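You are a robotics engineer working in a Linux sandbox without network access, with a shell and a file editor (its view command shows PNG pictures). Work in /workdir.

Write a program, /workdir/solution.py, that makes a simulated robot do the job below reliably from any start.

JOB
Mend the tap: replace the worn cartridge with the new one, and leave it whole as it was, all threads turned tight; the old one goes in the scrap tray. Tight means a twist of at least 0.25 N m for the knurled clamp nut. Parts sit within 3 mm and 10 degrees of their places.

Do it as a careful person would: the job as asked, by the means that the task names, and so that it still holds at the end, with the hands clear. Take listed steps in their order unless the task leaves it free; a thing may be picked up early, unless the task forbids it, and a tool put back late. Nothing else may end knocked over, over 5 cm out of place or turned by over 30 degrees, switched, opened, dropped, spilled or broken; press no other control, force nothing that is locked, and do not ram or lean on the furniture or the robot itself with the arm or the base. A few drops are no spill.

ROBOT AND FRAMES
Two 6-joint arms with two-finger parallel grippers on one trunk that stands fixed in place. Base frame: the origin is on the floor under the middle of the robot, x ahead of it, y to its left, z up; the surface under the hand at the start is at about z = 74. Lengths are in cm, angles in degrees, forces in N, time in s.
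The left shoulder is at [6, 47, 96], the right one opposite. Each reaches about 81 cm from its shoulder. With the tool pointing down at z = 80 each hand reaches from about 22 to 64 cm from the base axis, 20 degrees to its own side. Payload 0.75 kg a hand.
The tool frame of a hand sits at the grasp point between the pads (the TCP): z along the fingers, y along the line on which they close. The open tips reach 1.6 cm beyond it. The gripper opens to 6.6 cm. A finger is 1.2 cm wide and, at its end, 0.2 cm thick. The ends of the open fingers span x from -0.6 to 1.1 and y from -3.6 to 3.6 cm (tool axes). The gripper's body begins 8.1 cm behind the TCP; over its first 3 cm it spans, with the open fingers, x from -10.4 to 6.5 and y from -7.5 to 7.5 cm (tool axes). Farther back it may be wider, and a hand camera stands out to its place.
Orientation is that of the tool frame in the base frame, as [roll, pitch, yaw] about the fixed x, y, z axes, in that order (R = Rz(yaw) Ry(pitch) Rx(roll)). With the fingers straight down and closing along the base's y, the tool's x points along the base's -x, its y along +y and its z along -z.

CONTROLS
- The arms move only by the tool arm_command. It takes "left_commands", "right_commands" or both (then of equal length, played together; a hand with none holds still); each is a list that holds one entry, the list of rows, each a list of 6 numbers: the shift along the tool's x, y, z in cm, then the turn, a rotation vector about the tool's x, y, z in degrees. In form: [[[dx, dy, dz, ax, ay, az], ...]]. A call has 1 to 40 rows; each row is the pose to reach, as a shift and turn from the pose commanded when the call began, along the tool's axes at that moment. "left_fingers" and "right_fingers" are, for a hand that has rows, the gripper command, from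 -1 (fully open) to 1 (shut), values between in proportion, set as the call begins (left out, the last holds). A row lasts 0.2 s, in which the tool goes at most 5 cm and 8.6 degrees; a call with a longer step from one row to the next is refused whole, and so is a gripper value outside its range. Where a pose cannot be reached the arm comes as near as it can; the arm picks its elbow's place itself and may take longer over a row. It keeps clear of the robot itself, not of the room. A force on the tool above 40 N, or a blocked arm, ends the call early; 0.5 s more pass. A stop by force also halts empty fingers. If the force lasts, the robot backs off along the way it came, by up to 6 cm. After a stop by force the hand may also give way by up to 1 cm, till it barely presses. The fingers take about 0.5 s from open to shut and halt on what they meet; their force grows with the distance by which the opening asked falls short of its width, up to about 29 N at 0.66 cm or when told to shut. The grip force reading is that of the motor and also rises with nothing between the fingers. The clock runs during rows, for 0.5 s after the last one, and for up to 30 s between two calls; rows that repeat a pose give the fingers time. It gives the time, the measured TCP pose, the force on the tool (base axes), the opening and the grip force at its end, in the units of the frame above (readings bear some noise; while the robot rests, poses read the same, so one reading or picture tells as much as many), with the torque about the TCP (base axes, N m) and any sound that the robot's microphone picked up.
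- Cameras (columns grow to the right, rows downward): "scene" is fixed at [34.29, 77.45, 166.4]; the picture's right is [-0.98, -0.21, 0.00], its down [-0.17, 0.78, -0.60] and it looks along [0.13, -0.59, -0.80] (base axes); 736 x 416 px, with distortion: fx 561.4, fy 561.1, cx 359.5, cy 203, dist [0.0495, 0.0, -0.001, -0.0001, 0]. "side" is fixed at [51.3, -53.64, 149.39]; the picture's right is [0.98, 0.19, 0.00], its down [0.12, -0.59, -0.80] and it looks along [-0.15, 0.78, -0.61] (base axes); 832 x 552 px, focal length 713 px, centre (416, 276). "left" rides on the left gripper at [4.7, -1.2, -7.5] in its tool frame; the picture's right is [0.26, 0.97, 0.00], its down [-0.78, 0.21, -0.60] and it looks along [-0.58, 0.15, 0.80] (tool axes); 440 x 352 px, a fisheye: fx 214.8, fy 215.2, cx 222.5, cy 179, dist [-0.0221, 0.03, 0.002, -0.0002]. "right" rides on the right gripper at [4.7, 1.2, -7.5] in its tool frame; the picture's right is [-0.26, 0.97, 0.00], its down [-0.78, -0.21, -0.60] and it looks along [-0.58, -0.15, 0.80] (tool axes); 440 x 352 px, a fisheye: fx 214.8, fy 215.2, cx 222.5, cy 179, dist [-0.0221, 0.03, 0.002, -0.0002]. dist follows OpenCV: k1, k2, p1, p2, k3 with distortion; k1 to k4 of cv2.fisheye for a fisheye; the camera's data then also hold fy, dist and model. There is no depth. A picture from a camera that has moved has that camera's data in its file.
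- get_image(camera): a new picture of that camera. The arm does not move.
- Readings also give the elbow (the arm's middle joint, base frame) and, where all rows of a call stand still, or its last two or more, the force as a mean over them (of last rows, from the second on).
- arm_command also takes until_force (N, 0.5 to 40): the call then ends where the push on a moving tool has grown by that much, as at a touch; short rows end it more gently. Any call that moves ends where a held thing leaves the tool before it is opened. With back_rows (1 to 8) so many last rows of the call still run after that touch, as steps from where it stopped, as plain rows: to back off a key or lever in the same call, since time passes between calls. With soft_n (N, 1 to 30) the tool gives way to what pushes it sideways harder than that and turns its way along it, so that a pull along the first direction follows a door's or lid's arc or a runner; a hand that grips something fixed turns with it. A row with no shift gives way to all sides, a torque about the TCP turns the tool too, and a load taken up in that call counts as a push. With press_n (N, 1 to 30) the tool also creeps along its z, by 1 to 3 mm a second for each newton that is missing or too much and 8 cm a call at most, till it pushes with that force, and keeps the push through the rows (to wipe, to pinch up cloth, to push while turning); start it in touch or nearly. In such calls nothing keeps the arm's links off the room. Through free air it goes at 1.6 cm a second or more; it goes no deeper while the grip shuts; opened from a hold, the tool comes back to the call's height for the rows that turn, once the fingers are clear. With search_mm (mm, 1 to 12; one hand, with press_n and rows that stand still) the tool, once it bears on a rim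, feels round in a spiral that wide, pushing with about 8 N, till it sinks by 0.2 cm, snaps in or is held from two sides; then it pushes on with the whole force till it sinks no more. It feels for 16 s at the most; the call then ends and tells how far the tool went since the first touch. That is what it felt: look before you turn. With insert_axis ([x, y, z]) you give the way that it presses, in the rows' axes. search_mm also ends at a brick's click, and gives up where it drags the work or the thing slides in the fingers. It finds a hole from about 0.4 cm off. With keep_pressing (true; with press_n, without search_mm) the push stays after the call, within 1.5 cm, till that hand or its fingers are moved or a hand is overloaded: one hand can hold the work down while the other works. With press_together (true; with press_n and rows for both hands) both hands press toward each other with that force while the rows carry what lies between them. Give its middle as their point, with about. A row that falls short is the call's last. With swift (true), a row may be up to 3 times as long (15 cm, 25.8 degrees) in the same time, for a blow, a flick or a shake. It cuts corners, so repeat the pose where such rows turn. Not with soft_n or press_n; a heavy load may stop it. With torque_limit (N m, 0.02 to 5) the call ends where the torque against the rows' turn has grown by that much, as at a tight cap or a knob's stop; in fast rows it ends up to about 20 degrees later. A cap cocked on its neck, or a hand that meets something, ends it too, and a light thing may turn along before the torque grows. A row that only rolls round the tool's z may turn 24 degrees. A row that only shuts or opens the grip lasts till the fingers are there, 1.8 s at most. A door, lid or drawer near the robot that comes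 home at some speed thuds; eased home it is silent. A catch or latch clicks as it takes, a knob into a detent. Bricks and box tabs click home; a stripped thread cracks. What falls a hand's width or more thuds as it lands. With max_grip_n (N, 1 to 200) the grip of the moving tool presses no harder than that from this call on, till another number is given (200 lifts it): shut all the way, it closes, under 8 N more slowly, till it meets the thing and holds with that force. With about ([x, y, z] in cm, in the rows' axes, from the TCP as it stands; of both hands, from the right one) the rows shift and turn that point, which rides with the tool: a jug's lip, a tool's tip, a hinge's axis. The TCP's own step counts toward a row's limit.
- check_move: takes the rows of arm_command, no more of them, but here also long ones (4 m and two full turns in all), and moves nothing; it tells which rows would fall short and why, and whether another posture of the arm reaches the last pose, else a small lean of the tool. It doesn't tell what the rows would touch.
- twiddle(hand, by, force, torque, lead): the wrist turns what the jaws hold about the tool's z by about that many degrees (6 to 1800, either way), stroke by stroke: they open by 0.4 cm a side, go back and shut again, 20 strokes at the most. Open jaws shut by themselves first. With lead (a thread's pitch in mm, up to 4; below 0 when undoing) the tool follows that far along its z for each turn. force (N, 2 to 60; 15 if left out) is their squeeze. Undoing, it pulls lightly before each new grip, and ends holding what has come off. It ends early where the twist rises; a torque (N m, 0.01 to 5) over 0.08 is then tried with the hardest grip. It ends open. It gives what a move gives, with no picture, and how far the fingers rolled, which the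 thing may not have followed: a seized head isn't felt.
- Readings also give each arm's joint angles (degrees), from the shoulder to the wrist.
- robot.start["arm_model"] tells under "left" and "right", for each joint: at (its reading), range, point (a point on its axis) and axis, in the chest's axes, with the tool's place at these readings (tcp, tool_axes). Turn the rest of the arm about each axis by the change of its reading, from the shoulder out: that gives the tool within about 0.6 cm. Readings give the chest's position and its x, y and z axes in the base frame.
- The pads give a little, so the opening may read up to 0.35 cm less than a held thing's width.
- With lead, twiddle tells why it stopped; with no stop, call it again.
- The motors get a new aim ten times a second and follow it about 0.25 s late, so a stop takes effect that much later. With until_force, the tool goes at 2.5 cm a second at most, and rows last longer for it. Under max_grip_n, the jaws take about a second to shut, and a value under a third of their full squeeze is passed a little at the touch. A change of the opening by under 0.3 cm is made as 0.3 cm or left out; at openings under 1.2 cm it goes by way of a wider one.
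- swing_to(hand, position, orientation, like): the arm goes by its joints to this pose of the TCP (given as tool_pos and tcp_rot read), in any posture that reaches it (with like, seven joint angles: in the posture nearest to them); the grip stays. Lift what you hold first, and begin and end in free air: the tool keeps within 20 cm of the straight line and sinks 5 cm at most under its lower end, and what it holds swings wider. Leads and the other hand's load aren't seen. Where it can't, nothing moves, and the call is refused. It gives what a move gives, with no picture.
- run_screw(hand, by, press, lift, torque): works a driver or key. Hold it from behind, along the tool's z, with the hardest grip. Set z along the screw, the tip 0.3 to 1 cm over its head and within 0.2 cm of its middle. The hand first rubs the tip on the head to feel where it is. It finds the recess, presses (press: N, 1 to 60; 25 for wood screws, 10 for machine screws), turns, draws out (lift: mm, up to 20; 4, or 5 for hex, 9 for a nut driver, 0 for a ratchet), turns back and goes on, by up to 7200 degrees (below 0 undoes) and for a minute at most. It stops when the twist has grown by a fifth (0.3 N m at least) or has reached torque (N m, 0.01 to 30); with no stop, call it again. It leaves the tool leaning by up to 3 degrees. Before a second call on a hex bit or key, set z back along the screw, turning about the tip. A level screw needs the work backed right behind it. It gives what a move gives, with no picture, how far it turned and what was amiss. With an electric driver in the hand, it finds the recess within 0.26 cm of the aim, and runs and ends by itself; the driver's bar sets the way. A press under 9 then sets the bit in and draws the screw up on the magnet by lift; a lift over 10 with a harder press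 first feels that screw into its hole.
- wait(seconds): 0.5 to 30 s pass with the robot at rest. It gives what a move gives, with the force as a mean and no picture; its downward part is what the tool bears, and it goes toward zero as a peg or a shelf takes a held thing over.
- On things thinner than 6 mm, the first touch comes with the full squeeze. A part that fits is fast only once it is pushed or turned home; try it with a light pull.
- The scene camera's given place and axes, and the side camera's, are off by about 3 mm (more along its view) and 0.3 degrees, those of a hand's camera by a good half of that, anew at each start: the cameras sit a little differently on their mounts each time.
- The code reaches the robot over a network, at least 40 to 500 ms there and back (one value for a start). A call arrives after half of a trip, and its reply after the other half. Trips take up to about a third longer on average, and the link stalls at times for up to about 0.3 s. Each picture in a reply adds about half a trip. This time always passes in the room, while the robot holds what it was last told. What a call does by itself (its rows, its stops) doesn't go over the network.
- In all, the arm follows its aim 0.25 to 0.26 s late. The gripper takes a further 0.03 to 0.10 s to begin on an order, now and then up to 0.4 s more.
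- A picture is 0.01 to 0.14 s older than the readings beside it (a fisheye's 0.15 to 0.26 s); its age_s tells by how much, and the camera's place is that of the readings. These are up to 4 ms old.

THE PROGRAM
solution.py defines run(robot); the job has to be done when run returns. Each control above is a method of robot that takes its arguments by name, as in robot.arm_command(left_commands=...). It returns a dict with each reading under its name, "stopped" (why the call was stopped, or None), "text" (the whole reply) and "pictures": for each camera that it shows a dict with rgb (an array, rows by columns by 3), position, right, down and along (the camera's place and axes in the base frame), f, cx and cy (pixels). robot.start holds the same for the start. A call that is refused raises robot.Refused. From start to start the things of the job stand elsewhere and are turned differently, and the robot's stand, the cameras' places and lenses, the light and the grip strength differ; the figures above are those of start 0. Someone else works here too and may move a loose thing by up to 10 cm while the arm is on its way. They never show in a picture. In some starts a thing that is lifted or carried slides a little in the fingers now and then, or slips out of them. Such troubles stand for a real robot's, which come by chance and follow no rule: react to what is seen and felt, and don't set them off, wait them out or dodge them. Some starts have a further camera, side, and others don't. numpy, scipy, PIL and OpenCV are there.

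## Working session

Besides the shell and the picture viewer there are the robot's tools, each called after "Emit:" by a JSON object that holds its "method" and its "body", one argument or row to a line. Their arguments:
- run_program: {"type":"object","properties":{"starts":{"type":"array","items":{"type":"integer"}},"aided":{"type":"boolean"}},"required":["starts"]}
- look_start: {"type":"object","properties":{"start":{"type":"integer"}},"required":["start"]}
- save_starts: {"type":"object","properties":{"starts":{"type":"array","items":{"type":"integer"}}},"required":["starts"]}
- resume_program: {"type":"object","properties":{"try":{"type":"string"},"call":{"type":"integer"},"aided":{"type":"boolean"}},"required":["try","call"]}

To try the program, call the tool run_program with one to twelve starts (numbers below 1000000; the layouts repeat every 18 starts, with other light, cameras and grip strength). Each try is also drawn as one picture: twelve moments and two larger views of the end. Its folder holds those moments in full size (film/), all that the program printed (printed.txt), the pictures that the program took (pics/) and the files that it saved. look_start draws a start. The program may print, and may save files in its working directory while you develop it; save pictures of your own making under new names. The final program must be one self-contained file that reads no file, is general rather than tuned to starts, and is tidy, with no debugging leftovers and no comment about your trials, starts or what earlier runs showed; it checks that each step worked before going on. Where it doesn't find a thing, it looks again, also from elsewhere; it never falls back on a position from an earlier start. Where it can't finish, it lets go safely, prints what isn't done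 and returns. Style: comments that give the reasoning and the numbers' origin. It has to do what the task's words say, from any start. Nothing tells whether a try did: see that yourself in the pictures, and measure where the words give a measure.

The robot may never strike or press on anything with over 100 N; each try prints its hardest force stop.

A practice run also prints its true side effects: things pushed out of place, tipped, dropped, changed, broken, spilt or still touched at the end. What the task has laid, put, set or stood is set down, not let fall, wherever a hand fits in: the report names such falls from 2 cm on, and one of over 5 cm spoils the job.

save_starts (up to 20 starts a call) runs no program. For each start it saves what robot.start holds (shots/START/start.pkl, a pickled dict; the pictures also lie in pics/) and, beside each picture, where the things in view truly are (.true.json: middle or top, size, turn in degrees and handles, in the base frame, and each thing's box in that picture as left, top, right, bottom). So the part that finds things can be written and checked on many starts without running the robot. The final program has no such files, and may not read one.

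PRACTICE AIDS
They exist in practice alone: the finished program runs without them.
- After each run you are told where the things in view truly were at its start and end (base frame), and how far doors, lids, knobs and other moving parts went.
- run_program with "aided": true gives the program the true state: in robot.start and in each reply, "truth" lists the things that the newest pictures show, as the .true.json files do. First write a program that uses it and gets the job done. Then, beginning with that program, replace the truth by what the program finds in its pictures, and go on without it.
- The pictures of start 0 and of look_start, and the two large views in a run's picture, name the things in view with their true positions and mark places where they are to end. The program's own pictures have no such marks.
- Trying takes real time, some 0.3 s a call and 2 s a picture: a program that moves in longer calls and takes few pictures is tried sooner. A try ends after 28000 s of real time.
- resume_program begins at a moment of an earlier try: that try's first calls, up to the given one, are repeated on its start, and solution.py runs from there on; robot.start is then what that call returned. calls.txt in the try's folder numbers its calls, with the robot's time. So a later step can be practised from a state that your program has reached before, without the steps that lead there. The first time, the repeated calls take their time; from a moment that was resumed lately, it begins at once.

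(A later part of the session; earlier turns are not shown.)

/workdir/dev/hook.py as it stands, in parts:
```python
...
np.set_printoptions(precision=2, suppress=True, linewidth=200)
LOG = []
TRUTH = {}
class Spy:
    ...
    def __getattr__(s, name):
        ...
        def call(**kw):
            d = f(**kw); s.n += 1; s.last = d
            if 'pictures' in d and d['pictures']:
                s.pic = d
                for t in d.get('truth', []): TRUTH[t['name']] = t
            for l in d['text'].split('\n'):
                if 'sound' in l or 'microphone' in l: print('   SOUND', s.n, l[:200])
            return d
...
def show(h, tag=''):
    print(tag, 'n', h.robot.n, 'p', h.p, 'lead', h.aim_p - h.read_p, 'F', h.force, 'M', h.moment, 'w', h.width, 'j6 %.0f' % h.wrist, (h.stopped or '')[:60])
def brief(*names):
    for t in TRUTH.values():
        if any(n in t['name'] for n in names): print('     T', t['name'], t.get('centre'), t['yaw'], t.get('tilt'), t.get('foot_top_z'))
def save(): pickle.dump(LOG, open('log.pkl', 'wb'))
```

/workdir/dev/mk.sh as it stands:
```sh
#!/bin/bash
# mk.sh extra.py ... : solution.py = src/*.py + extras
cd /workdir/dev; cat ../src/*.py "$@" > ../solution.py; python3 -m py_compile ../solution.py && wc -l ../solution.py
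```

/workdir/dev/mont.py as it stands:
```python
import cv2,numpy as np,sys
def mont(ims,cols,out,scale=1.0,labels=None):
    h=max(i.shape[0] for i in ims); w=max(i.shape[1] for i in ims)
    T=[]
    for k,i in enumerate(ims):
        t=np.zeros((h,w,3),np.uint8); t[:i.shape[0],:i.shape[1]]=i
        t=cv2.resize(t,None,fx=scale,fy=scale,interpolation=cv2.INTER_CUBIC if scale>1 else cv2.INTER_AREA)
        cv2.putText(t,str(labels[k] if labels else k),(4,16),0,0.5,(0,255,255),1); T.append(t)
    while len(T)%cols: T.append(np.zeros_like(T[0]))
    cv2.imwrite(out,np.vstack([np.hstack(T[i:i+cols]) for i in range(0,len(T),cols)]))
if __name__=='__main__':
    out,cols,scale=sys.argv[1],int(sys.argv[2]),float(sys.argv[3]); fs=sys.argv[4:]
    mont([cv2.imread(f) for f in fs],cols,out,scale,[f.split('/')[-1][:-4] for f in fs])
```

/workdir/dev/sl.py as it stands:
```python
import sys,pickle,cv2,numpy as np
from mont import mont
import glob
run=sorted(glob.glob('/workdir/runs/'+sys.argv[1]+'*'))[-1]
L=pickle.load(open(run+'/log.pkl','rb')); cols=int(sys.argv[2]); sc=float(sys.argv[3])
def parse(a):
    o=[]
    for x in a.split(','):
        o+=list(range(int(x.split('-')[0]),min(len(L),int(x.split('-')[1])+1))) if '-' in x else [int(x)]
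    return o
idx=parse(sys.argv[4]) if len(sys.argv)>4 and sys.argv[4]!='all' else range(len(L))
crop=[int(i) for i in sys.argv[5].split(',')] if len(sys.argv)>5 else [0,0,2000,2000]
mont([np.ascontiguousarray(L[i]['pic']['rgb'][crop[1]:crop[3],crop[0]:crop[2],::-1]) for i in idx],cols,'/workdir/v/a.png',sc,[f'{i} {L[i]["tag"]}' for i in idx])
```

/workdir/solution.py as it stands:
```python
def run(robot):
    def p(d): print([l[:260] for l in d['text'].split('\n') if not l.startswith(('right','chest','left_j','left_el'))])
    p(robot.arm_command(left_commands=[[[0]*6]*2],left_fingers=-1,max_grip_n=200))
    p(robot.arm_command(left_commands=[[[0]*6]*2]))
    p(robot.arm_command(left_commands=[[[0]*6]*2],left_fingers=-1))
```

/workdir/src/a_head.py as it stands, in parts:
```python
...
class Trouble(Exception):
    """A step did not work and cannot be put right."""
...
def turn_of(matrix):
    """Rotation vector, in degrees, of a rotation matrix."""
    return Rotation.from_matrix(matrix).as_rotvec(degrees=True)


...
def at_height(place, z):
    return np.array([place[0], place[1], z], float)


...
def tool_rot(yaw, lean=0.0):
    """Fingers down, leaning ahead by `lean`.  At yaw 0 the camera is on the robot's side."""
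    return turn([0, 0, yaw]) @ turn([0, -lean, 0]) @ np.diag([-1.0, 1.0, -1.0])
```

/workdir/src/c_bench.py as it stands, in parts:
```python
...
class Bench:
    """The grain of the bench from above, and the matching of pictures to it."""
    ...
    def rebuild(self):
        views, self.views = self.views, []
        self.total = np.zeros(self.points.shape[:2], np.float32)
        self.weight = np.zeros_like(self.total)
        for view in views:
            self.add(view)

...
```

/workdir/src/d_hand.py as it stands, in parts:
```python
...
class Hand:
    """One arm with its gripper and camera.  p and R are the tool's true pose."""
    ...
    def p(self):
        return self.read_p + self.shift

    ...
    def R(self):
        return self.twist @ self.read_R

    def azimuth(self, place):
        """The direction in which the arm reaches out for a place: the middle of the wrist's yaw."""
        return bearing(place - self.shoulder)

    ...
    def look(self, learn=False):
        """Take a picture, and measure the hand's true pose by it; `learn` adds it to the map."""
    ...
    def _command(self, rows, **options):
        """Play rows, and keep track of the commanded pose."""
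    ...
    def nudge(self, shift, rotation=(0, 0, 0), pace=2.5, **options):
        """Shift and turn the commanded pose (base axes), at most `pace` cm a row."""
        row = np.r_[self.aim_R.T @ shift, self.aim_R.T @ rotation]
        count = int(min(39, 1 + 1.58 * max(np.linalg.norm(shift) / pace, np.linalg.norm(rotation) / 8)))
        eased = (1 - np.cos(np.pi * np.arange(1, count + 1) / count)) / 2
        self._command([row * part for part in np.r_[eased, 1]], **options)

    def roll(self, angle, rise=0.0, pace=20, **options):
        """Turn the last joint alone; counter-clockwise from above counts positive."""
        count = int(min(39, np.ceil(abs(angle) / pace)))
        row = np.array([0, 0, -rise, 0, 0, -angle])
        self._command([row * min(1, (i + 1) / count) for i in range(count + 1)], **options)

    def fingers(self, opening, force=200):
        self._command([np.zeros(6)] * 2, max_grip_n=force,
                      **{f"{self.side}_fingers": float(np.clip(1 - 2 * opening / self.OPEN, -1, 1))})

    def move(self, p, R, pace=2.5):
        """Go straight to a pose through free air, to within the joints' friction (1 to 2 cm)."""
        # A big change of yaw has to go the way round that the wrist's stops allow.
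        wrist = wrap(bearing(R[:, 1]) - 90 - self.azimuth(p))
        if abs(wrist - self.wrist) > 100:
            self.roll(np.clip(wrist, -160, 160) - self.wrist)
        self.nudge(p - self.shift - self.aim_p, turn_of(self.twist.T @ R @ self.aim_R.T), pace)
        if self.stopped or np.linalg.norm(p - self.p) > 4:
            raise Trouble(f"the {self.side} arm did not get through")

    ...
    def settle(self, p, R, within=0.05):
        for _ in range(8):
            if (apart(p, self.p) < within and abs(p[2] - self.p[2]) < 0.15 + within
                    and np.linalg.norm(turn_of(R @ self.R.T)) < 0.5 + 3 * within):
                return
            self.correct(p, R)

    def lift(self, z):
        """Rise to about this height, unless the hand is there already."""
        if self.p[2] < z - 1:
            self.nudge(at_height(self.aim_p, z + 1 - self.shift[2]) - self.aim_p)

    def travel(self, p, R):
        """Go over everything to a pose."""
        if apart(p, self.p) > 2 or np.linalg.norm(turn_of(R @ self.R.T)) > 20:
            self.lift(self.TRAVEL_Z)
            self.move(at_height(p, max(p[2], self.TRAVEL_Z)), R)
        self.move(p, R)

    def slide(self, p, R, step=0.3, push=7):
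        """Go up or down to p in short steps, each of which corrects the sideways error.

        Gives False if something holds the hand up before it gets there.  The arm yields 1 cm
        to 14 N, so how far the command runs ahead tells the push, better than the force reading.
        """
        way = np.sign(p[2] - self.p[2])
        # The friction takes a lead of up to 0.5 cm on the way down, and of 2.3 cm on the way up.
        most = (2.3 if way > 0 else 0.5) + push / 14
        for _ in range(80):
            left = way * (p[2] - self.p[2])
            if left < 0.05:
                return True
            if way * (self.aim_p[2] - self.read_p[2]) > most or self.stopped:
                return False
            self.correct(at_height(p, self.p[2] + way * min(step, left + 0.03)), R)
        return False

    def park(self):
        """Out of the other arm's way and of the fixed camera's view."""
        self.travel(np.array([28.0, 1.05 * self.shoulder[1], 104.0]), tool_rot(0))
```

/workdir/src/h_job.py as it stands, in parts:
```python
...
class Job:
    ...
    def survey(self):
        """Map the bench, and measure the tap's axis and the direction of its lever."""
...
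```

```bash
cd /workdir; python3 - <<'E'
s=open('src/d_hand.py').read()
old=s[s.index("    def fingers(self"):s.index("    def move(self")]
new='''    def relax(self):
        """Command the pose that the hand is in, so that it neither pushes nor springs off."""
        self.nudge(self.read_p - self.aim_p, turn_of(self.read_R @ self.aim_R.T))

    def shut(self, force=200):
        self._command([np.zeros(6)] * 2, max_grip_n=force, **{f"{self.side}_fingers": 1})

    def open(self, width=OPEN):
        """Open the fingers; a jolt halts them, so the order may have to be repeated."""
        for _ in range(4):
            self._command([np.zeros(6)] * 2, **{f"{self.side}_fingers": 1 - 2 * width / self.OPEN})
            if self.width > width - 0.3 and not self.stopped:
                return
        raise Trouble(f"the {self.side} gripper does not open")

'''
s=s.replace(old,new)
old=s[s.index("    def slide(self"):s.index("    def park(self")]
new='''    def slide(self, p, R, step=0.3, push=4):
        """Go up or down to p in short steps, each of which corrects the sideways error.

        Gives False if something holds the hand up, with `push` newtons, before it gets there.
        The force reading is mostly friction, so only its growth since the last free step counts.
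        """
        way, free = np.sign(p[2] - self.p[2]), None
        for _ in range(80):
            z, left = self.p[2], way * (p[2] - self.p[2])
            if left < 0.04:
                return True
            asked = min(step, left + 0.02)
            self.correct(at_height(p, z + way * asked), R)
            against = -way * self.force[2]
            if way * (self.p[2] - z) > 0.6 * asked:
                free = against if free is None else min(against, free + 0.5)
            if self.stopped or against > push + (8 if free is None else free):
                return False
        return False

'''
s=s.replace(old,new)
open('src/d_hand.py','w').write(s)
s=open('dev/hook.py').read()
s=s.replace("            for l in d['text']","            if d.get('stopped'): print('   STOP', s.n, d['stopped'][:150])\n            for l in d['text']")
s+='''
STEPS = False
_correct = Hand.correct
def correct(self, p, R, **k):
    _correct(self, p, R, **k)
    if STEPS: print('      err', self.p - p, 'z %.2f' % self.p[2], 'lead', self.aim_p - self.read_p, 'F', self.force, 'rot', turn_of(self.R @ R.T))
Hand.correct = correct
def checkpoint(J, name):
    r = J.robot; hands = (J.left, J.right)
    J.robot = None
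    for h in hands: h.robot = None
    b = J.bench; keep = b.points, b.total, b.weight; b.points = b.total = b.weight = None
    for v in b.views: v._tint = None
    def enc(o):
        if type(o).__name__ in CLASSES: return ('@', type(o).__name__, id(o), enc(o.__dict__))
        if isinstance(o, dict): return {k: enc(v) for k, v in o.items()}
        if isinstance(o, list): return [enc(v) for v in o]
        return o
    pickle.dump((enc(J), r.n, TRUTH), open(f'cp_{name}.pkl', 'wb')); print('CHECKPOINT', name, r.n)
    b.points, b.total, b.weight = keep; J.robot = r
    for h in hands: h.robot = r
CLASSES = ('Job', 'Hand', 'Bench', 'View', 'Part')
def restore(robot, run, name):
    import glob
    e, n, t = pickle.load(open(glob.glob(f'/workdir/runs/{run}*/cp_{name}.pkl')[0], 'rb')); TRUTH.update(t); seen = {}
    def dec(o):
        if isinstance(o, tuple) and len(o) == 4 and isinstance(o[0], str) and o[0] == '@':
            if o[2] not in seen:
                x = seen[o[2]] = object.__new__(globals()[o[1]]); x.__dict__.update(dec(o[3]))
            return seen[o[2]]
        if isinstance(o, dict): return {k: dec(v) for k, v in o.items()}
        if isinstance(o, list): return [dec(v) for v in o]
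        return o
    J = dec(e); robot.n = n; J.robot = J.left.robot = J.right.robot = robot
    J.bench.points = Bench().points; J.bench.rebuild()
    return J
'''
open('dev/hook.py','w').write(s)
E
cat > dev/e9.py <<'E'
def vslide(h,p,R,tag,**k):
    ok=h.slide(p,R,**k); show(h,tag+(' ok' if ok else ' HELD')); return ok
def run(robot):
  global STEPS
  robot=Spy(robot)
  try:
    J=Job(robot); J.survey(); h=J.left; tap=J.tap; R=tool_rot(0); print('tap',tap,J.spout); brief('lever')
    X=np.array([0.2,0,0])
    spots=J.spots={'lever':[44,tap[1]+17,0],'shroud':[34,tap[1]+17,0],'nut':[32,tap[1]+28,0],'ring':[42,tap[1]+28,0],'worn':[34,tap[1]+2,0]}
    def off(name,zg,foot,force=200):
        h.travel(at_height(tap+X,95),R); h.look(tag=name+' over'); h.move(at_height(tap+X,zg+2.5),R); h.look(tag=name+' near')
        vslide(h,at_height(tap+X,zg),R,'down',step=.5); h.relax(); h.shut(force); show(h,'grip'); h.look(tag=name+' grip'); brief(name)
        up(name,zg,foot)
    def up(name,zg,foot):
        global STEPS
        STEPS=name in('worn','nut')
        vslide(h,at_height(tap+X,zg+(90.9 if name!='worn' else 87)-foot),R,'up',step=.4,push=25); h.look(tag=name+' up'); brief(name)
        s=np.array(spots[name],float); zs=74+zg-foot
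        h.travel(at_height(s,zs+6),R); h.look(tag=name+' hover'); h.move(at_height(s,zs+1.5),R)
        vslide(h,at_height(s,zs-1),R,'set %.2f'%zs,push=3,step=.2); STEPS=False
        h.relax(); h.open(); show(h,'open'); h.look(tag=name+' free'); brief(name); h.lift(zs+6); h.look(tag=name+' left'); brief(name)
    off('lever',91.1,88.9)
    off('shroud',88.0,85.1)
    h.travel(at_height(tap,95),R); h.look(tag='nut over'); h.move(at_height(tap,91),R); h.look(tag='nut near')
    h.roll(-160-h.wrist); h.look(tag='nut rolled'); R0=tool_rot(h.azimuth(tap)-160)
    vslide(h,at_height(tap,87.9),R0,'down',step=.5); h.relax()
    for i in range(5):
        h.shut(); h.roll(320,rise=.13); show(h,'rolled'); h.open(); h.roll(-320 if i<4 else -h.wrist-h.azimuth(tap))
    h.settle(at_height(tap+X,88.45),R); h.relax(); h.shut(); h.look(tag='nut grip'); brief('nut'); up('nut',88.45,86.05)
    off('ring',88.45,86.6,15)
    off('worn',88.7,83.3)
    for dx,yaw,z in((0,0,92),(4.5,0,92),(0,-120,92),(0,0,89.5)):
        h.travel(at_height(tap+[dx,0,0],z),tool_rot(yaw)); h.look(tag='seat')
    n=np.array(TRUTH['new cartridge']['centre'])+[-.5,-.2,0]; print(n)
    h.travel(at_height(n,88),tool_rot(h.azimuth(n))); h.look(tag='new')
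    checkpoint(J,'apart')
  finally: save()
E
dev/mk.sh hook.py e9.py
```

```text
802 ../solution.py
```

Emit:
{"method": "run_program", "body": {
  "starts": [14],
  "aided": true
}}

```text
start 14: the program ran to its end; ended at 442 s after 325 calls; force stops 0; side effects: none; picture: runs/011_start14/film.png
truly, at the start (base frame, cm): new cartridge middle [42.0, 5.2, 77.6], turned 106.0 degrees; chrome shroud middle [49.0, 20.0, 87.0], turned -90.0 degrees; tap lever middle [52.6, 20.0, 90.2], turned -90.0 degrees; mixer scrap top [56.3, 1.4, 74.4], turned -34.0 degrees; scrap tray middle [56.3, 1.4, 75.2], turned -34.0 degrees
truly, at the end (base frame, cm): new cartridge middle [42.0, 5.2, 77.6], turned 106.0 degrees; chrome shroud middle [33.5, 37.3, 75.9], turned -90.0 degrees; tap lever middle [47.3, 37.1, 75.3], turned -90.0 degrees; worn cartridge middle [33.8, 22.0, 77.6], turned -91.0 degrees; mixer scrap top [56.3, 1.4, 74.4], turned -34.0 degrees; scrap tray middle [56.3, 1.4, 75.2], turned -34.0 degrees
.2 -14.7 -20.7] rot [ 0.21  0.47 -0.12]
   STOP 282 stopped in row 2 (left hand): the arm was blocked; the commanded pose is now the measured one
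      err [-0.06  0.02 -0.3 ] z 89.45 lead [0. 0. 0.] F [-2.9  2.2 -4.3] rot [ 0.21  0.37 -0.12]
up HELD n 282 p [49.45 19.82 89.45] lead [0. 0. 0.] F [-2.9  2.2 -4.3] M [0.11 0.   0.  ] w 2.06 j6 34 stopped in row 2 (left hand): the arm was blocked; the comma
look 37 worn up n 283 0.93 [ 0.31 -0.33  0.01] [-1.49 -0.22 -1.8 ]
     T worn cartridge [48.7, 20.0, 87.8] -90.0 3 [84.1, 91.6]
look 38 worn hover n 287 0.93 [ 0.3  -0.5   0.07] [-1.35 -0.08 -1.41]
      err [ 0.   -0.05 -0.09] z 81.07 lead [-0.29  0.22 -0.37] F [ 0.1 -0.7  1.5] rot [-0.15  0.03 -0.51]
      err [0.08 0.07 0.09] z 80.96 lead [-0.37  0.15 -0.46] F [ 0.1 -0.7  1.5] rot [-0.25 -0.26  0.2 ]
      err [-0.01  0.17 -0.08] z 80.68 lead [-0.37 -0.01 -0.38] F [0.2 0.2 0.6] rot [0.05 0.04 0.19]
      err [-0.18  0.09 -0.02] z 80.46 lead [-0.19 -0.1  -0.36] F [-0.9  0.   0.8] rot [0.34 0.34 0.18]
      err [-0.15  0.04 -0.1 ] z 80.16 lead [-0.04 -0.14 -0.26] F [-1.5  2.6  1.5] rot [ 0.25  0.24 -0.01]
      err [-0.03 -0.06 -0.04] z 79.92 lead [-0.02 -0.07 -0.22] F [-1.9  2.5  1.1] rot [-0.05  0.04 -0.11]
      err [ 0.07 -0.11  0.06] z 79.78 lead [-0.09  0.04 -0.28] F [-1.4  1.8  0.3] rot [-0.15 -0.16 -0.1 ]
      err [ 0.15 -0.17  0.11] z 79.69 lead [-0.24  0.22 -0.39] F [1.3 0.1 1.8] rot [-0.35 -0.36 -0.1 ]
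      err [ 0.08 -0.12  0.06] z 79.55 lead [-0.33  0.34 -0.45] F [-0.2 -0.8  1.4] rot [-0.25 -0.16 -0.1 ]
      err [ 0.07 -0.06  0.14] z 79.49 lead [-0.4   0.41 -0.59] F [-0.1 -0.6  6.6] rot [-0.15 -0.06  0.09]
set 79.40 HELD n 298 p [34.07 21.74 79.49] lead [-0.4   0.41 -0.59] F [-0.1 -0.6  6.6] M [0.03 0.1  0.04] w 2.06 j6 45 
open n 300 p [34.09 21.72 79.5 ] lead [-0.02  0.02 -0.01] F [-0.7  0.7  0.6] M [0.01 0.   0.  ] w 6.58 j6 45 
look 39 worn free n 301 0.84 [ 0.31 -0.82  0.02] [-1.35 -0.55 -1.27]
     T worn cartridge [33.8, 22.0, 77.6] -91.0 0 [74.0, 81.3]
look 40 worn left n 303 0.91 [ 0.3  -0.64  0.08] [-1.29 -0.07 -1.4 ]
     T worn cartridge [33.8, 22.0, 77.6] -91.0 0 [74.0, 81.3]
look 41 seat n 307 0.92 [ 0.3  -0.34  0.06] [-1.47 -0.33 -1.89]
look 42 seat n 311 0.90 [ 0.25 -0.25  0.08] [-1.52 -0.34 -2.03]
look 43 seat n 316 0.90 [ 0.24 -0.68  0.05] [-1.57 -0.2  -1.83]
look 44 seat n 321 0.91 [ 0.27 -0.34  0.02] [-1.41 -0.36 -1.83]
[41.5  5.  77.6]
look 45 new n 325 0.96 [ 0.29 -0.45  0.18] [-1.49  0.25 -1.8 ]
CHECKPOINT apart 325
```

```bash
cd /workdir; cut -c1-150 runs/011*/printed.txt | grep -v "^look"; cd dev; python3 sl.py 011 8 1 12-60 110,0,350,240
```

```text
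dots [49.32 19.2  91.6 ] [49.32 20.4  91.6 ] 0.08825196640209047 block [49.38 23.12 74.  ]
tap [49.32 19.8  74.  ] -0.07759943691978322
     T tap lever [52.6, 20.0, 90.2] -90.0 0 [88.9, 91.5]
down ok n 33 p [49.44 19.88 91.07] lead [-0.06  0.14 -0.42] F [0.5 0.7 2.3] M [ 0.03  0.05 -0.04] w 6.61 j6 34 
grip n 35 p [49.35 19.81 91.  ] lead [0.09 0.07 0.07] F [-3.9  2.3 -1.2] M [-0.11 -0.25  0.01] w 4.06 j6 35 
     T tap lever [52.6, 20.0, 90.2] -90.0 0 [88.9, 91.5]
up ok n 46 p [49.48 19.77 93.3 ] lead [-0.1  -0.07  1.18] F [ 3.9 -3.1 -1.6] M [-0.1  -0.07  0.01] w 4.06 j6 34 
     T tap lever [52.6, 20.0, 92.5] -90.0 0 [91.2, 93.9]
set 76.20 HELD n 62 p [44.19 36.8  76.11] lead [-0.32  0.37 -0.41] F [-4.   1.   6.7] M [ 0.    0.03 -0.01] w 4.06 j6 18 
open n 64 p [44.2  36.78 76.11] lead [-0.01  0.02  0.  ] F [0.2 0.1 0.2] M [0.02 0.1  0.07] w 6.58 j6 17 
     T tap lever [47.3, 37.1, 75.3] -90.0 0 [74.0, 76.6]
     T tap lever [47.3, 37.1, 75.3] -90.0 0 [74.0, 76.6]
down ok n 79 p [49.48 19.72 88.  ] lead [-0.17  0.18 -0.44] F [ 0.6 -1.   2.2] M [0.09 0.04 0.02] w 6.58 j6 34 
grip n 81 p [49.45 19.83 87.86] lead [ 0.03 -0.11  0.14] F [-6.6  4.2  0.5] M [-0.06 -0.3   0.  ] w 5.39 j6 34 
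     T chrome shroud [49.0, 20.0, 87.0] -90.0 0 [85.1, 88.8]
up ok n 101 p [49.51 19.73 93.82] lead [ 0.01 -0.18  1.64] F [ 0.4 -0.6 -3.2] M [-0.1  -0.04  0.  ] w 5.39 j6 34 
     T chrome shroud [49.1, 19.9, 92.9] -90.0 1 [91.0, 94.8]
set 76.90 HELD n 117 p [34.03 36.9  76.92] lead [-0.49  0.14 -0.52] F [0.9 0.9 8.4] M [ 0.1   0.32 -0.02] w 5.39 j6 22 
open n 119 p [33.93 36.93 76.89] lead [ 0.1  -0.03  0.03] F [-1.9  0.6 -1.4] M [-0.04 -0.12 -0.02] w 6.61 j6 22 
     T chrome shroud [33.5, 37.3, 75.9] -90.0 0 [74.0, 77.7]
     T chrome shroud [33.5, 37.3, 75.9] -90.0 0 [74.0, 77.7]
down ok n 138 p [49.28 19.78 87.71] lead [ 0.    0.15 -0.32] F [-1.6  1.   1. ] M [0.11 0.11 0.01] w 6.61 j6 -158 
rolled n 141 p [49.27 19.8  87.86] lead [ 0.01 -0.02 -0.02] F [-1.   1.3  4.1] M [-0.16  0.27 -0.03] w 4.93 j6 162 
rolled n 145 p [49.33 19.71 87.93] lead [-0.05  0.06  0.04] F [ 3.  -2.2  1.7] M [-0.14  0.4  -0.05] w 4.87 j6 162 
rolled n 149 p [49.34 19.72 87.98] lead [-0.06  0.05  0.12] F [-0.4 -0.7 -0.4] M [-0.2   0.3  -0.06] w 4.84 j6 162 
rolled n 153 p [49.34 19.73 88.01] lead [-0.06  0.03  0.22] F [ 1.4 -0.5  0.8] M [-0.15  0.21 -0.12] w 4.84 j6 162 
rolled n 157 p [49.29 19.76 88.17] lead [-0.   -0.    0.19] F [ 0.   0.  -0.7] M [-0.05  0.    0.03] w 4.87 j6 162 
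     T knurled clamp nut [49.0, 20.0, 87.4] 64.0 0 [86.1, 88.7]
      err [ 0.13  0.07 -0.25] z 88.50 lead [-0.13 -0.07  0.25] F [-2.1  0.3 -2. ] rot [-0.02 -0.07  0.27]
      err [ 0.13  0.07 -0.35] z 88.55 lead [-0.25 -0.14  0.6 ] F [ 2.7 -1.  -3.5] rot [-0.02  0.03  0.27]
      err [ 0.09  0.07 -0.36] z 88.59 lead [-0.34 -0.22  0.96] F [ 5.4 -3.  -7.7] rot [0.08 0.03 0.27]
      err [-0.07  0.13 -0.13] z 88.86 lead [-0.27 -0.35  1.09] F [ 3.2 -1.3 -5. ] rot [ 0.39  0.61 -0.35]
      err [-0.11  0.14 -0.32] z 88.94 lead [-0.16 -0.49  1.41] F [ 3.7 -2.  -7. ] rot [ 0.39  0.71 -0.25]
      err [-0.15  0.08 -0.2 ] z 89.14 lead [-0.   -0.57  1.61] F [ 1.9 -0.5 -4.9] rot [0.38 0.62 0.05]
      err [-0.06 -0.15  0.01] z 89.55 lead [ 0.06 -0.42  1.6 ] F [ 1.3 -0.7 -3.5] rot [-0.02 -0.08  0.17]
      err [-0.12 -0.13 -0.14] z 89.81 lead [ 0.18 -0.3   1.74] F [ 1.2 -0.2 -4.3] rot [-0.02  0.02 -0.13]
      err [-0.04 -0.11  0.08] z 90.29 lead [ 0.23 -0.19  1.66] F [ 0.8  0.3 -3.9] rot [-0.02  0.01 -0.33]
      err [-0.01 -0.07  0.13] z 90.82 lead [ 0.24 -0.12  1.53] F [ 1.1 -0.8 -3.3] rot [-0.12 -0.38 -0.02]
      err [ 0.03 -0.04  0.26] z 91.48 lead [ 0.21 -0.08  1.27] F [-2.3  0.8 -4.3] rot [-0.02 -0.08 -0.03]
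      err [ 0.02 -0.01 -0.22] z 91.66 lead [ 0.19 -0.07  1.49] F [ 0.1 -0.3 -3.8] rot [ 0.08  0.12 -0.03]
      err [ 0.07  0.   -0.06] z 92.00 lead [ 0.13 -0.08  1.55] F [-0.6  0.2 -3.8] rot [ 0.08  0.12 -0.03]
      err [-0.03  0.08 -0.11] z 92.29 lead [ 0.16 -0.16  1.66] F [ 0.2 -0.1 -4.4] rot [ 0.18  0.32 -0.04]
      err [0.04 0.03 0.07] z 92.76 lead [ 0.12 -0.19  1.59] F [ 2.6 -0.1 -3.2] rot [-0.22 -0.27  0.28]
      err [ 0.06  0.02 -0.06] z 93.10 lead [ 0.07 -0.21  1.65] F [ 0.7 -0.3 -3.8] rot [-0.22 -0.27  0.28]
      err [-0.01  0.03  0.19] z 93.51 lead [ 0.08 -0.25  1.46] F [ 0.5 -0.1 -3.5] rot [-0.02  0.02  0.07]
up ok n 182 p [49.5  19.83 93.51] lead [ 0.08 -0.25  1.46] F [ 0.5 -0.1 -3.5] M [-0.12 -0.08  0.  ] w 4.87 j6 34 
     T knurled clamp nut [48.8, 20.0, 92.5] 64.0 3 [91.1, 94.0]
      err [ 0.13 -0.09 -0.09] z 77.81 lead [-0.57  0.5  -0.11] F [1.1 0.  0.8] rot [-0.24 -0.    0.  ]
      err [-0.15  0.17  0.06] z 77.67 lead [-0.42  0.33 -0.17] F [2.  0.9 1. ] rot [0.25 0.1  0.2 ]
      err [-0.27  0.01 -0.05] z 77.42 lead [-0.15  0.33 -0.12] F [-0.9  0.2  0.6] rot [-0.13  0.49 -0.4 ]
      err [-0.11  0.01 -0.04] z 77.18 lead [-0.04  0.32 -0.08] F [-1.6  0.7  1.1] rot [-0.14  0.1   0.  ]
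      err [-0.08 -0.07  0.02] z 77.00 lead [ 0.04  0.4  -0.1 ] F [-1.4  0.   0.6] rot [0.15 0.1  0.2 ]
      err [-0.04 -0.04  0.01] z 76.81 lead [ 0.08  0.44 -0.11] F [-1.1 -0.2  1.3] rot [ 0.16 -0.    0.1 ]
      err [-0.03  0.02 -0.02] z 76.59 lead [ 0.11  0.43 -0.09] F [-2.6 -0.7  1. ] rot [-0.04  0.09 -0.1 ]
      err [0.07 0.07 0.06] z 76.45 lead [ 0.04  0.36 -0.15] F [-2.6 -1.1  5.1] rot [-0.04 -0.11 -0.2 ]
set 76.40 HELD n 196 p [32.07 47.87 76.45] lead [ 0.04  0.36 -0.15] F [-2.6 -1.1  5.1] M [ 0.01  0.08 -0.07] w 4.87 j6 0 
open n 198 p [32.02 47.59 76.47] lead [ 0.05  0.28 -0.02] F [-1.7  0.2 -1.1] M [-0.02 -0.15  0.04] w 6.58 j6 -1 
     T knurled clamp nut [31.3, 48.1, 75.3] 64.0 0 [74.0, 76.6]
     T knurled clamp nut [31.3, 48.1, 75.3] 64.0 0 [74.0, 76.6]
down ok n 213 p [49.66 19.7  88.49] lead [-0.13  0.15 -0.29] F [ 2.3 -2.4  1.9] M [0.1  0.07 0.03] w 6.58 j6 34 
grip n 215 p [49.68 19.81 88.5 ] lead [-0.02 -0.11 -0.01] F [-2.3  0.7  0.5] M [ 0.   -0.06 -0.04] w 3.68 j6 34 
     T pressure ring [49.0, 20.0, 87.1] -92.0 1 [86.6, 87.7]
up ok n 229 p [49.53 19.78 92.85] lead [ 0.11 -0.03  0.74] F [-0.8  0.2 -0.5] M [0.13 0.08 0.03] w 3.68 j6 34 
     T pressure ring [48.8, 20.0, 91.5] -92.0 1 [91.0, 92.1]
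set 75.85 HELD n 244 p [41.9  47.86 75.91] lead [-0.02  0.35 -0.36] F [-3.8 -0.9  8.4] M [-0.17  0.16  0.  ] w 3.68 j6 0 
open n 246 p [41.93 47.85 75.92] lead [-0.03  0.01 -0.01] F [2.4 0.1 0.3] M [ 0.03  0.11 -0.05] w 6.58 j6 -1 
     T pressure ring [41.2, 48.4, 74.5] -91.0 0 [74.0, 75.0]
     T pressure ring [41.2, 48.4, 74.5] -91.0 0 [74.0, 75.0]
down ok n 261 p [49.5  19.85 88.59] lead [-0.15  0.11 -0.4 ] F [-0.9  0.5  2.1] M [ 0.06 -0.01  0.  ] w 6.58 j6 34 
grip n 263 p [49.52 19.88 88.58] lead [-0.02 -0.03  0.01] F [-4.2  1.5 -0.5] M [-0.04 -0.15  0.01] w 2.06 j6 34 
     T worn cartridge [48.8, 20.0, 87.0] -90.0 1 [83.3, 90.7]
      err [-0.    0.01 -0.39] z 88.60 lead [-0.02 -0.04  0.4 ] F [-2.  -0.1 -5.4] rot [0.11 0.27 0.19]
      err [-0.01  0.02 -0.38] z 88.62 lead [-0.   -0.05  0.78] F [ 0.7 -0.1 -8.1] rot [0.21 0.27 0.09]
      err [-0.01  0.02 -0.4 ] z 88.62 lead [ 0.01 -0.07  1.18] F [ 4.7 -3.2 -9.7] rot [0.21 0.27 0.09]
      err [-0.01  0.02 -0.4 ] z 88.62 lead [ 0.02 -0.09  1.58] F [ 9.8 -6.9 -9.2] rot [0.21 0.27 0.09]
      err [-0.02  0.02 -0.39] z 88.63 lead [ 0.05 -0.11  1.97] F [  7.4  -5.2 -13.6] rot [0.21 0.27 0.09]
      err [-0.    0.02 -0.36] z 88.67 lead [ 0.05 -0.12  2.33] F [  7.3  -5.2 -14.6] rot [ 0.21  0.27 -0.01]
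      err [-0.03 -0.   -0.34] z 88.73 lead [ 0.08 -0.12  2.67] F [ 13.4  -9.2 -12.6] rot [ 0.21  0.36 -0.22]
      err [-0.04 -0.   -0.37] z 88.76 lead [ 0.12 -0.12  3.04] F [ 11.3  -8.  -16.6] rot [ 0.21  0.36 -0.22]
      err [-0.04 -0.01 -0.37] z 88.79 lead [ 0.17 -0.1   3.41] F [ 15.1  -9.4 -17.9] rot [ 0.21  0.36 -0.22]
      err [-0.04 -0.01 -0.38] z 88.81 lead [ 0.21 -0.09  3.79] F [ 16.  -10.9 -15.9] rot [ 0.11  0.37 -0.12]
      err [-0.04 -0.01 -0.37] z 88.84 lead [0. 0. 0.] F [ 15.8 -10.5 -19.9] rot [ 0.11  0.37 -0.02]
      err [-0.07 -0.02 -0.13] z 89.11 lead [0.07 0.02 0.13] F [ 19.1 -13.2 -18.6] rot [ 0.31  0.47 -0.02]
      err [-0.07 -0.02 -0.4 ] z 89.11 lead [0.15 0.05 0.53] F [ 21.8 -14.5 -18.2] rot [ 0.31  0.37 -0.02]
      err [-0.05 -0.01 -0.4 ] z 89.11 lead [0.2  0.06 0.93] F [ 26.8 -16.8  -6.4] rot [0.31 0.27 0.09]
      err [-0.07 -0.02 -0.37] z 89.14 lead [0.27 0.08 1.3 ] F [ 21.6 -14.6 -19.6] rot [0.31 0.27 0.09]
      err [-0.07  0.01 -0.34] z 89.20 lead [0.35 0.07 1.64] F [ 24.1 -16.3 -18.7] rot [ 0.21  0.27 -0.01]
      err [-0.08 -0.   -0.25] z 89.35 lead [0.43 0.08 1.89] F [ 20.2 -14.7 -20.7] rot [ 0.21  0.47 -0.12]
   STOP 282 stopped in row 2 (left hand): the arm was blocked; the commanded pose is now the measured one
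      err [-0.06  0.02 -0.3 ] z 89.45 lead [0. 0. 0.] F [-2.9  2.2 -4.3] rot [ 0.21  0.37 -0.12]
up HELD n 282 p [49.45 19.82 89.45] lead [0. 0. 0.] F [-2.9  2.2 -4.3] M [0.11 0.   0.  ] w 2.06 j6 34 stopped in row 2 (left hand): the arm was block
     T worn cartridge [48.7, 20.0, 87.8] -90.0 3 [84.1, 91.6]
      err [ 0.   -0.05 -0.09] z 81.07 lead [-0.29  0.22 -0.37] F [ 0.1 -0.7  1.5] rot [-0.15  0.03 -0.51]
      err [0.08 0.07 0.09] z 80.96 lead [-0.37  0.15 -0.46] F [ 0.1 -0.7  1.5] rot [-0.25 -0.26  0.2 ]
      err [-0.01  0.17 -0.08] z 80.68 lead [-0.37 -0.01 -0.38] F [0.2 0.2 0.6] rot [0.05 0.04 0.19]
      err [-0.18  0.09 -0.02] z 80.46 lead [-0.19 -0.1  -0.36] F [-0.9  0.   0.8] rot [0.34 0.34 0.18]
      err [-0.15  0.04 -0.1 ] z 80.16 lead [-0.04 -0.14 -0.26] F [-1.5  2.6  1.5] rot [ 0.25  0.24 -0.01]
      err [-0.03 -0.06 -0.04] z 79.92 lead [-0.02 -0.07 -0.22] F [-1.9  2.5  1.1] rot [-0.05  0.04 -0.11]
      err [ 0.07 -0.11  0.06] z 79.78 lead [-0.09  0.04 -0.28] F [-1.4  1.8  0.3] rot [-0.15 -0.16 -0.1 ]
      err [ 0.15 -0.17  0.11] z 79.69 lead [-0.24  0.22 -0.39] F [1.3 0.1 1.8] rot [-0.35 -0.36 -0.1 ]
      err [ 0.08 -0.12  0.06] z 79.55 lead [-0.33  0.34 -0.45] F [-0.2 -0.8  1.4] rot [-0.25 -0.16 -0.1 ]
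      err [ 0.07 -0.06  0.14] z 79.49 lead [-0.4   0.41 -0.59] F [-0.1 -0.6  6.6] rot [-0.15 -0.06  0.09]
set 79.40 HELD n 298 p [34.07 21.74 79.49] lead [-0.4   0.41 -0.59] F [-0.1 -0.6  6.6] M [0.03 0.1  0.04] w 2.06 j6 45 
open n 300 p [34.09 21.72 79.5 ] lead [-0.02  0.02 -0.01] F [-0.7  0.7  0.6] M [0.01 0.   0.  ] w 6.58 j6 45 
     T worn cartridge [33.8, 22.0, 77.6] -91.0 0 [74.0, 81.3]
     T worn cartridge [33.8, 22.0, 77.6] -91.0 0 [74.0, 81.3]
[41.5  5.  77.6]
CHECKPOINT apart 325
```

View /workdir/v/a.png

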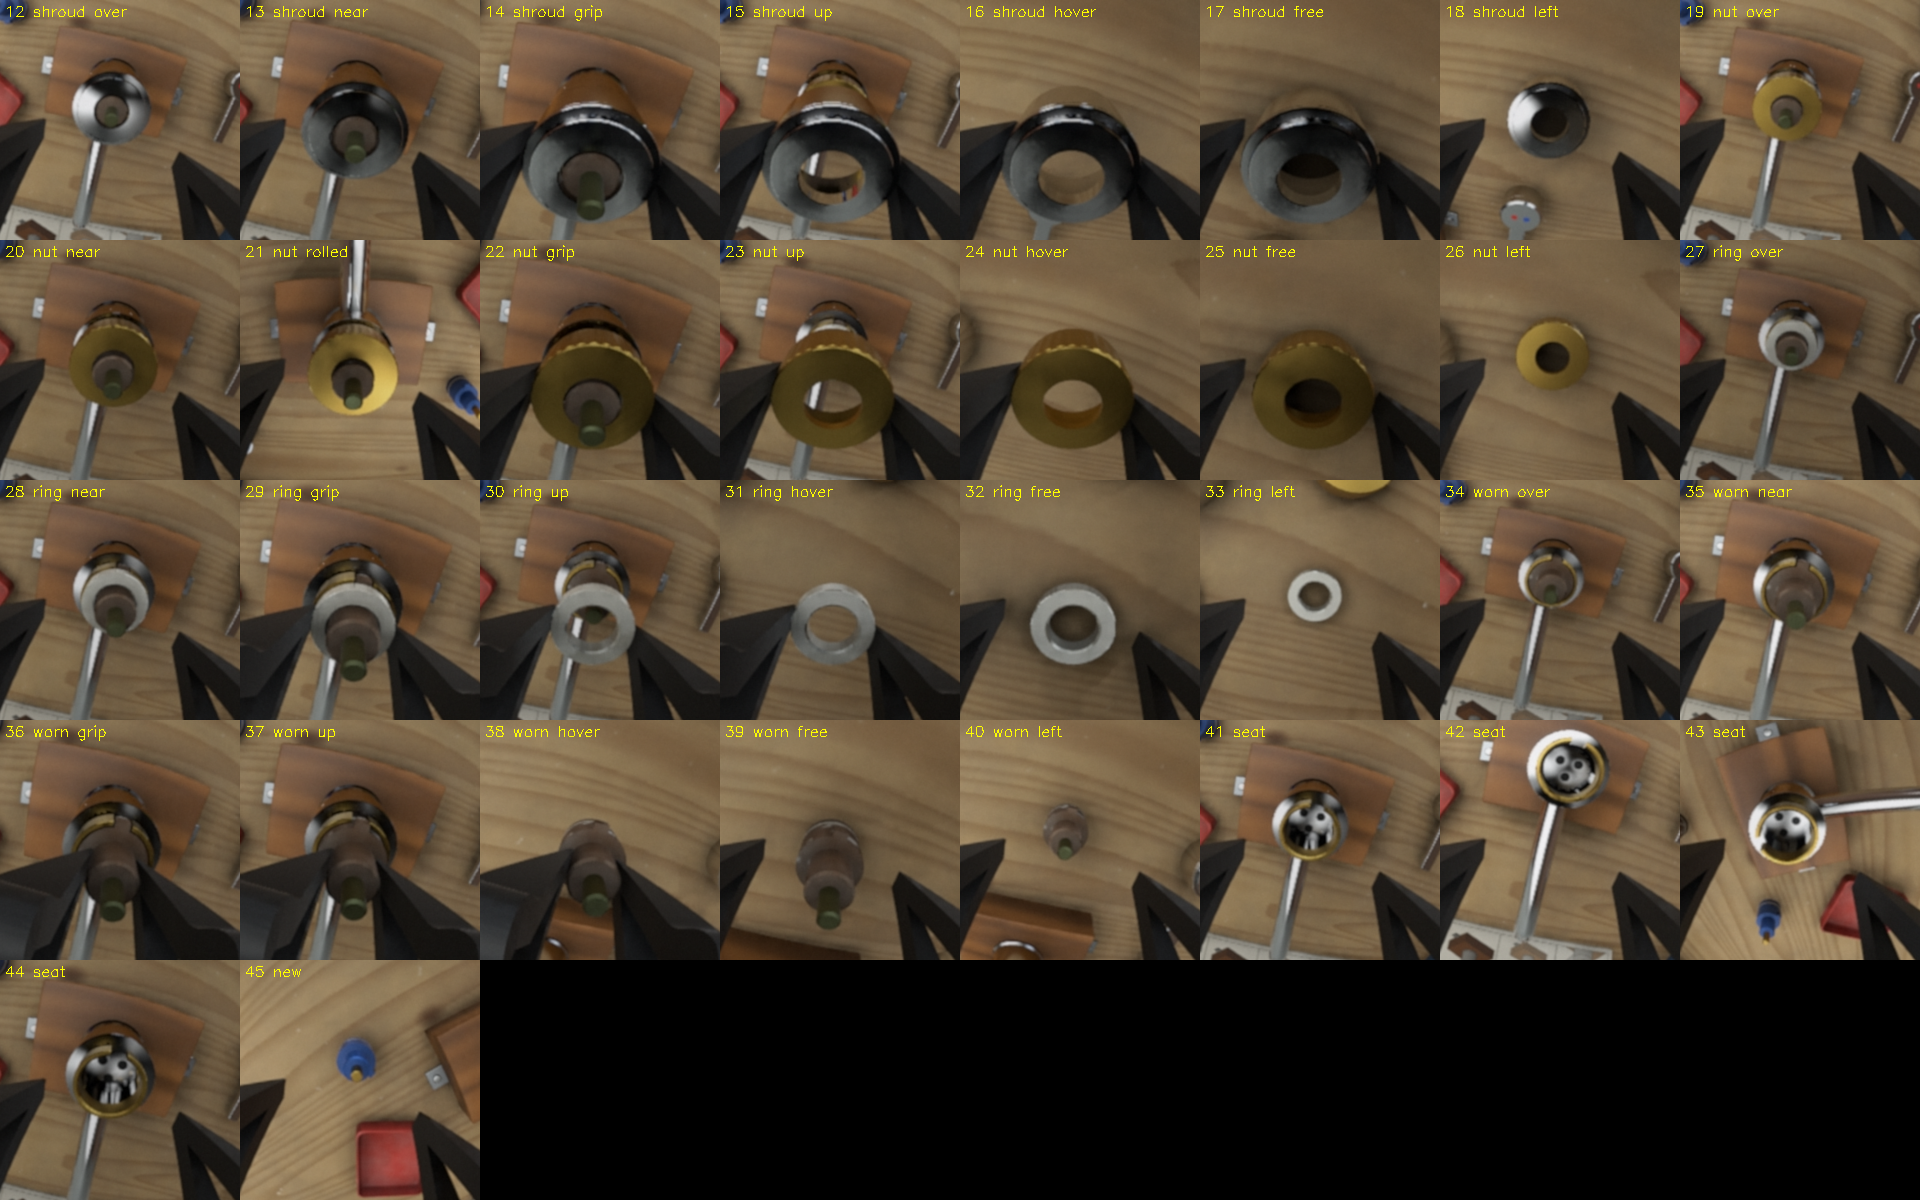

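```bash
cd /workdir; python3 - <<'E'
s=open('dev/hook.py').read()
s=s.replace("d = f(**kw); s.n += 1; s.last = d","t0 = time.time(); d = f(**kw); s.n += 1; WALL.append((name, time.time() - t0, d.get('time_s', 0) - s.last.get('time_s', 0))); s.last = d")
s=s.replace("LOG = []","LOG = []; WALL = []; CALLS = []; T0 = time.time()")
s=s.replace("def save(): pickle.dump(LOG, open('log.pkl', 'wb'))","""def save():
    pickle.dump(LOG, open('log.pkl', 'wb')); pickle.dump((CALLS, WALL), open('calls.pkl', 'wb'))
    print('wall %.0f' % (time.time() - T0), {n: (sum(w[0] == n for w in WALL), round(sum(w[1] for w in WALL if w[0] == n))) for n in set(w[0] for w in WALL)})
_command = Hand._command
def command(self, rows, **k):
    _command(self, rows, **k); d = self.robot.last
    CALLS.append(dict(n=self.robot.n, side=self.side, aim_p=self.aim_p, aim_R=self.aim_R, p=self.read_p, R=self.read_R, F=self.force, M=self.moment, q=d[self.side + '_joint angles'], mean=d.get(self.side + '_mean force'), k=k, stopped=self.stopped, rows=len(rows), text=d['text']))
Hand._command = command""")
s+='''
def vslide(h,p,R,tag,**k):
    ok=h.slide(p,R,**k); show(h,tag+(' ok' if ok else ' HELD')); return ok
def extra(h): print('    ',[l[:200] for l in h.robot.last['text'].split('\\n') if not l.startswith(('left','right','chest','time','stops so'))])
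'''
open('dev/hook.py','w').write(s)
E
cat > dev/e10.py <<'E'
def run(robot):
  global STEPS
  robot=Spy(robot)
  try:
    J=restore(robot,'011','apart'); h=J.left; tap=J.tap; R=tool_rot(0); X=np.array([0.2,0,0])
    n=np.array([42.35,5.03,0]); Rn=tool_rot(-164)
    for yaw,z in((-60,84),(-164,84)):
        Q=tool_rot(yaw); h.travel(at_height(n-Q@h.mount,z),Q); h.look(tag='above')
    h.move(at_height(n,84),Rn); h.look(tag='near')
    g=n-0.2*Rn[:,0]
    h.move(at_height(g,81.5),Rn); vslide(h,at_height(g,79.4),Rn,'down',step=.5); h.relax(); h.look(tag='pre'); h.shut(); show(h); h.look(tag='grip'); brief('new')
    h.travel(at_height(tap+X,96),R); h.move(at_height(tap+X,94),R); h.look(tag='over'); brief('new')
    STEPS=True
    vslide(h,at_height(tap+X,92.3),R,'a',step=.3); h.look(tag='rim'); brief('new')
    vslide(h,at_height(tap+X,88),R,'b',step=.3,push=6); h.look(tag='in'); brief('new')
    checkpoint(J,'in')
  finally: save()
E
dev/mk.sh hook.py e10.py
```

```text
793 ../solution.py
```

Emit:
{"method": "resume_program", "body": {
  "try": "011_start14",
  "call": 325,
  "aided": true
}}

```text
start 14: the program crashed; ended at 454 s after 7 calls; force stops 0; side effects: none; picture: runs/012_start14/film.png
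truly, at the start (base frame, cm): new cartridge middle [42.0, 5.2, 77.6], turned 106.0 degrees; chrome shroud middle [49.0, 20.0, 87.0], turned -90.0 degrees; tap lever middle [52.6, 20.0, 90.2], turned -90.0 degrees; mixer scrap top [56.3, 1.4, 74.4], turned -34.0 degrees; scrap tray middle [56.3, 1.4, 75.2], turned -34.0 degrees
truly, at the end (base frame, cm): new cartridge middle [42.0, 5.2, 77.6], turned 106.0 degrees; chrome shroud middle [33.5, 37.3, 75.9], turned -90.0 degrees; tap lever middle [47.3, 37.1, 75.3], turned -90.0 degrees; worn cartridge middle [33.8, 22.0, 77.6], turned -91.0 degrees; mixer scrap top [56.3, 1.4, 74.4], turned -34.0 degrees; scrap tray middle [56.3, 1.4, 75.2], turned -34.0 degrees
look 0 above n 329 0.96 [ 0.31 -0.4   0.15] [-1.48  0.24 -1.8 ]
wall 686 {'get_image': (1, 1), 'arm_command': (6, 12)}
Traceback (most recent call last):
  File "solution.py", line 784, in run
    Q=tool_rot(yaw); h.travel(at_height(n-Q@h.mount,z),Q); h.look(tag='above')
                     ~~~~~~~~^^^^^^^^^^^^^^^^^^^^^^^^^^^^
  File "solution.py", line 541, in travel
    self.move(at_height(p, max(p[2], self.TRAVEL_Z)), R)
    ~~~~~~~~~^^^^^^^^^^^^^^^^^^^^^^^^^^^^^^^^^^^^^^^^^^^
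  File "solution.py", line 519, in move
    raise Trouble(f"the {self.side} arm did not get through")
<run_path>.Trouble: the left arm did not get through
```

```bash
cd /workdir; cut -c1-150 runs/012*/printed.txt | head -22; cd dev; python3 sl.py 012 4 2 all 110,0,350,240
```

```text
look 0 above n 329 0.96 [ 0.31 -0.4   0.15] [-1.48  0.24 -1.8 ]
wall 686 {'get_image': (1, 1), 'arm_command': (6, 12)}
Traceback (most recent call last):
  File "solution.py", line 784, in run
    Q=tool_rot(yaw); h.travel(at_height(n-Q@h.mount,z),Q); h.look(tag='above')
                     ~~~~~~~~^^^^^^^^^^^^^^^^^^^^^^^^^^^^
  File "solution.py", line 541, in travel
    self.move(at_height(p, max(p[2], self.TRAVEL_Z)), R)
    ~~~~~~~~~^^^^^^^^^^^^^^^^^^^^^^^^^^^^^^^^^^^^^^^^^^^
  File "solution.py", line 519, in move
    raise Trouble(f"the {self.side} arm did not get through")
<run_path>.Trouble: the left arm did not get through
```

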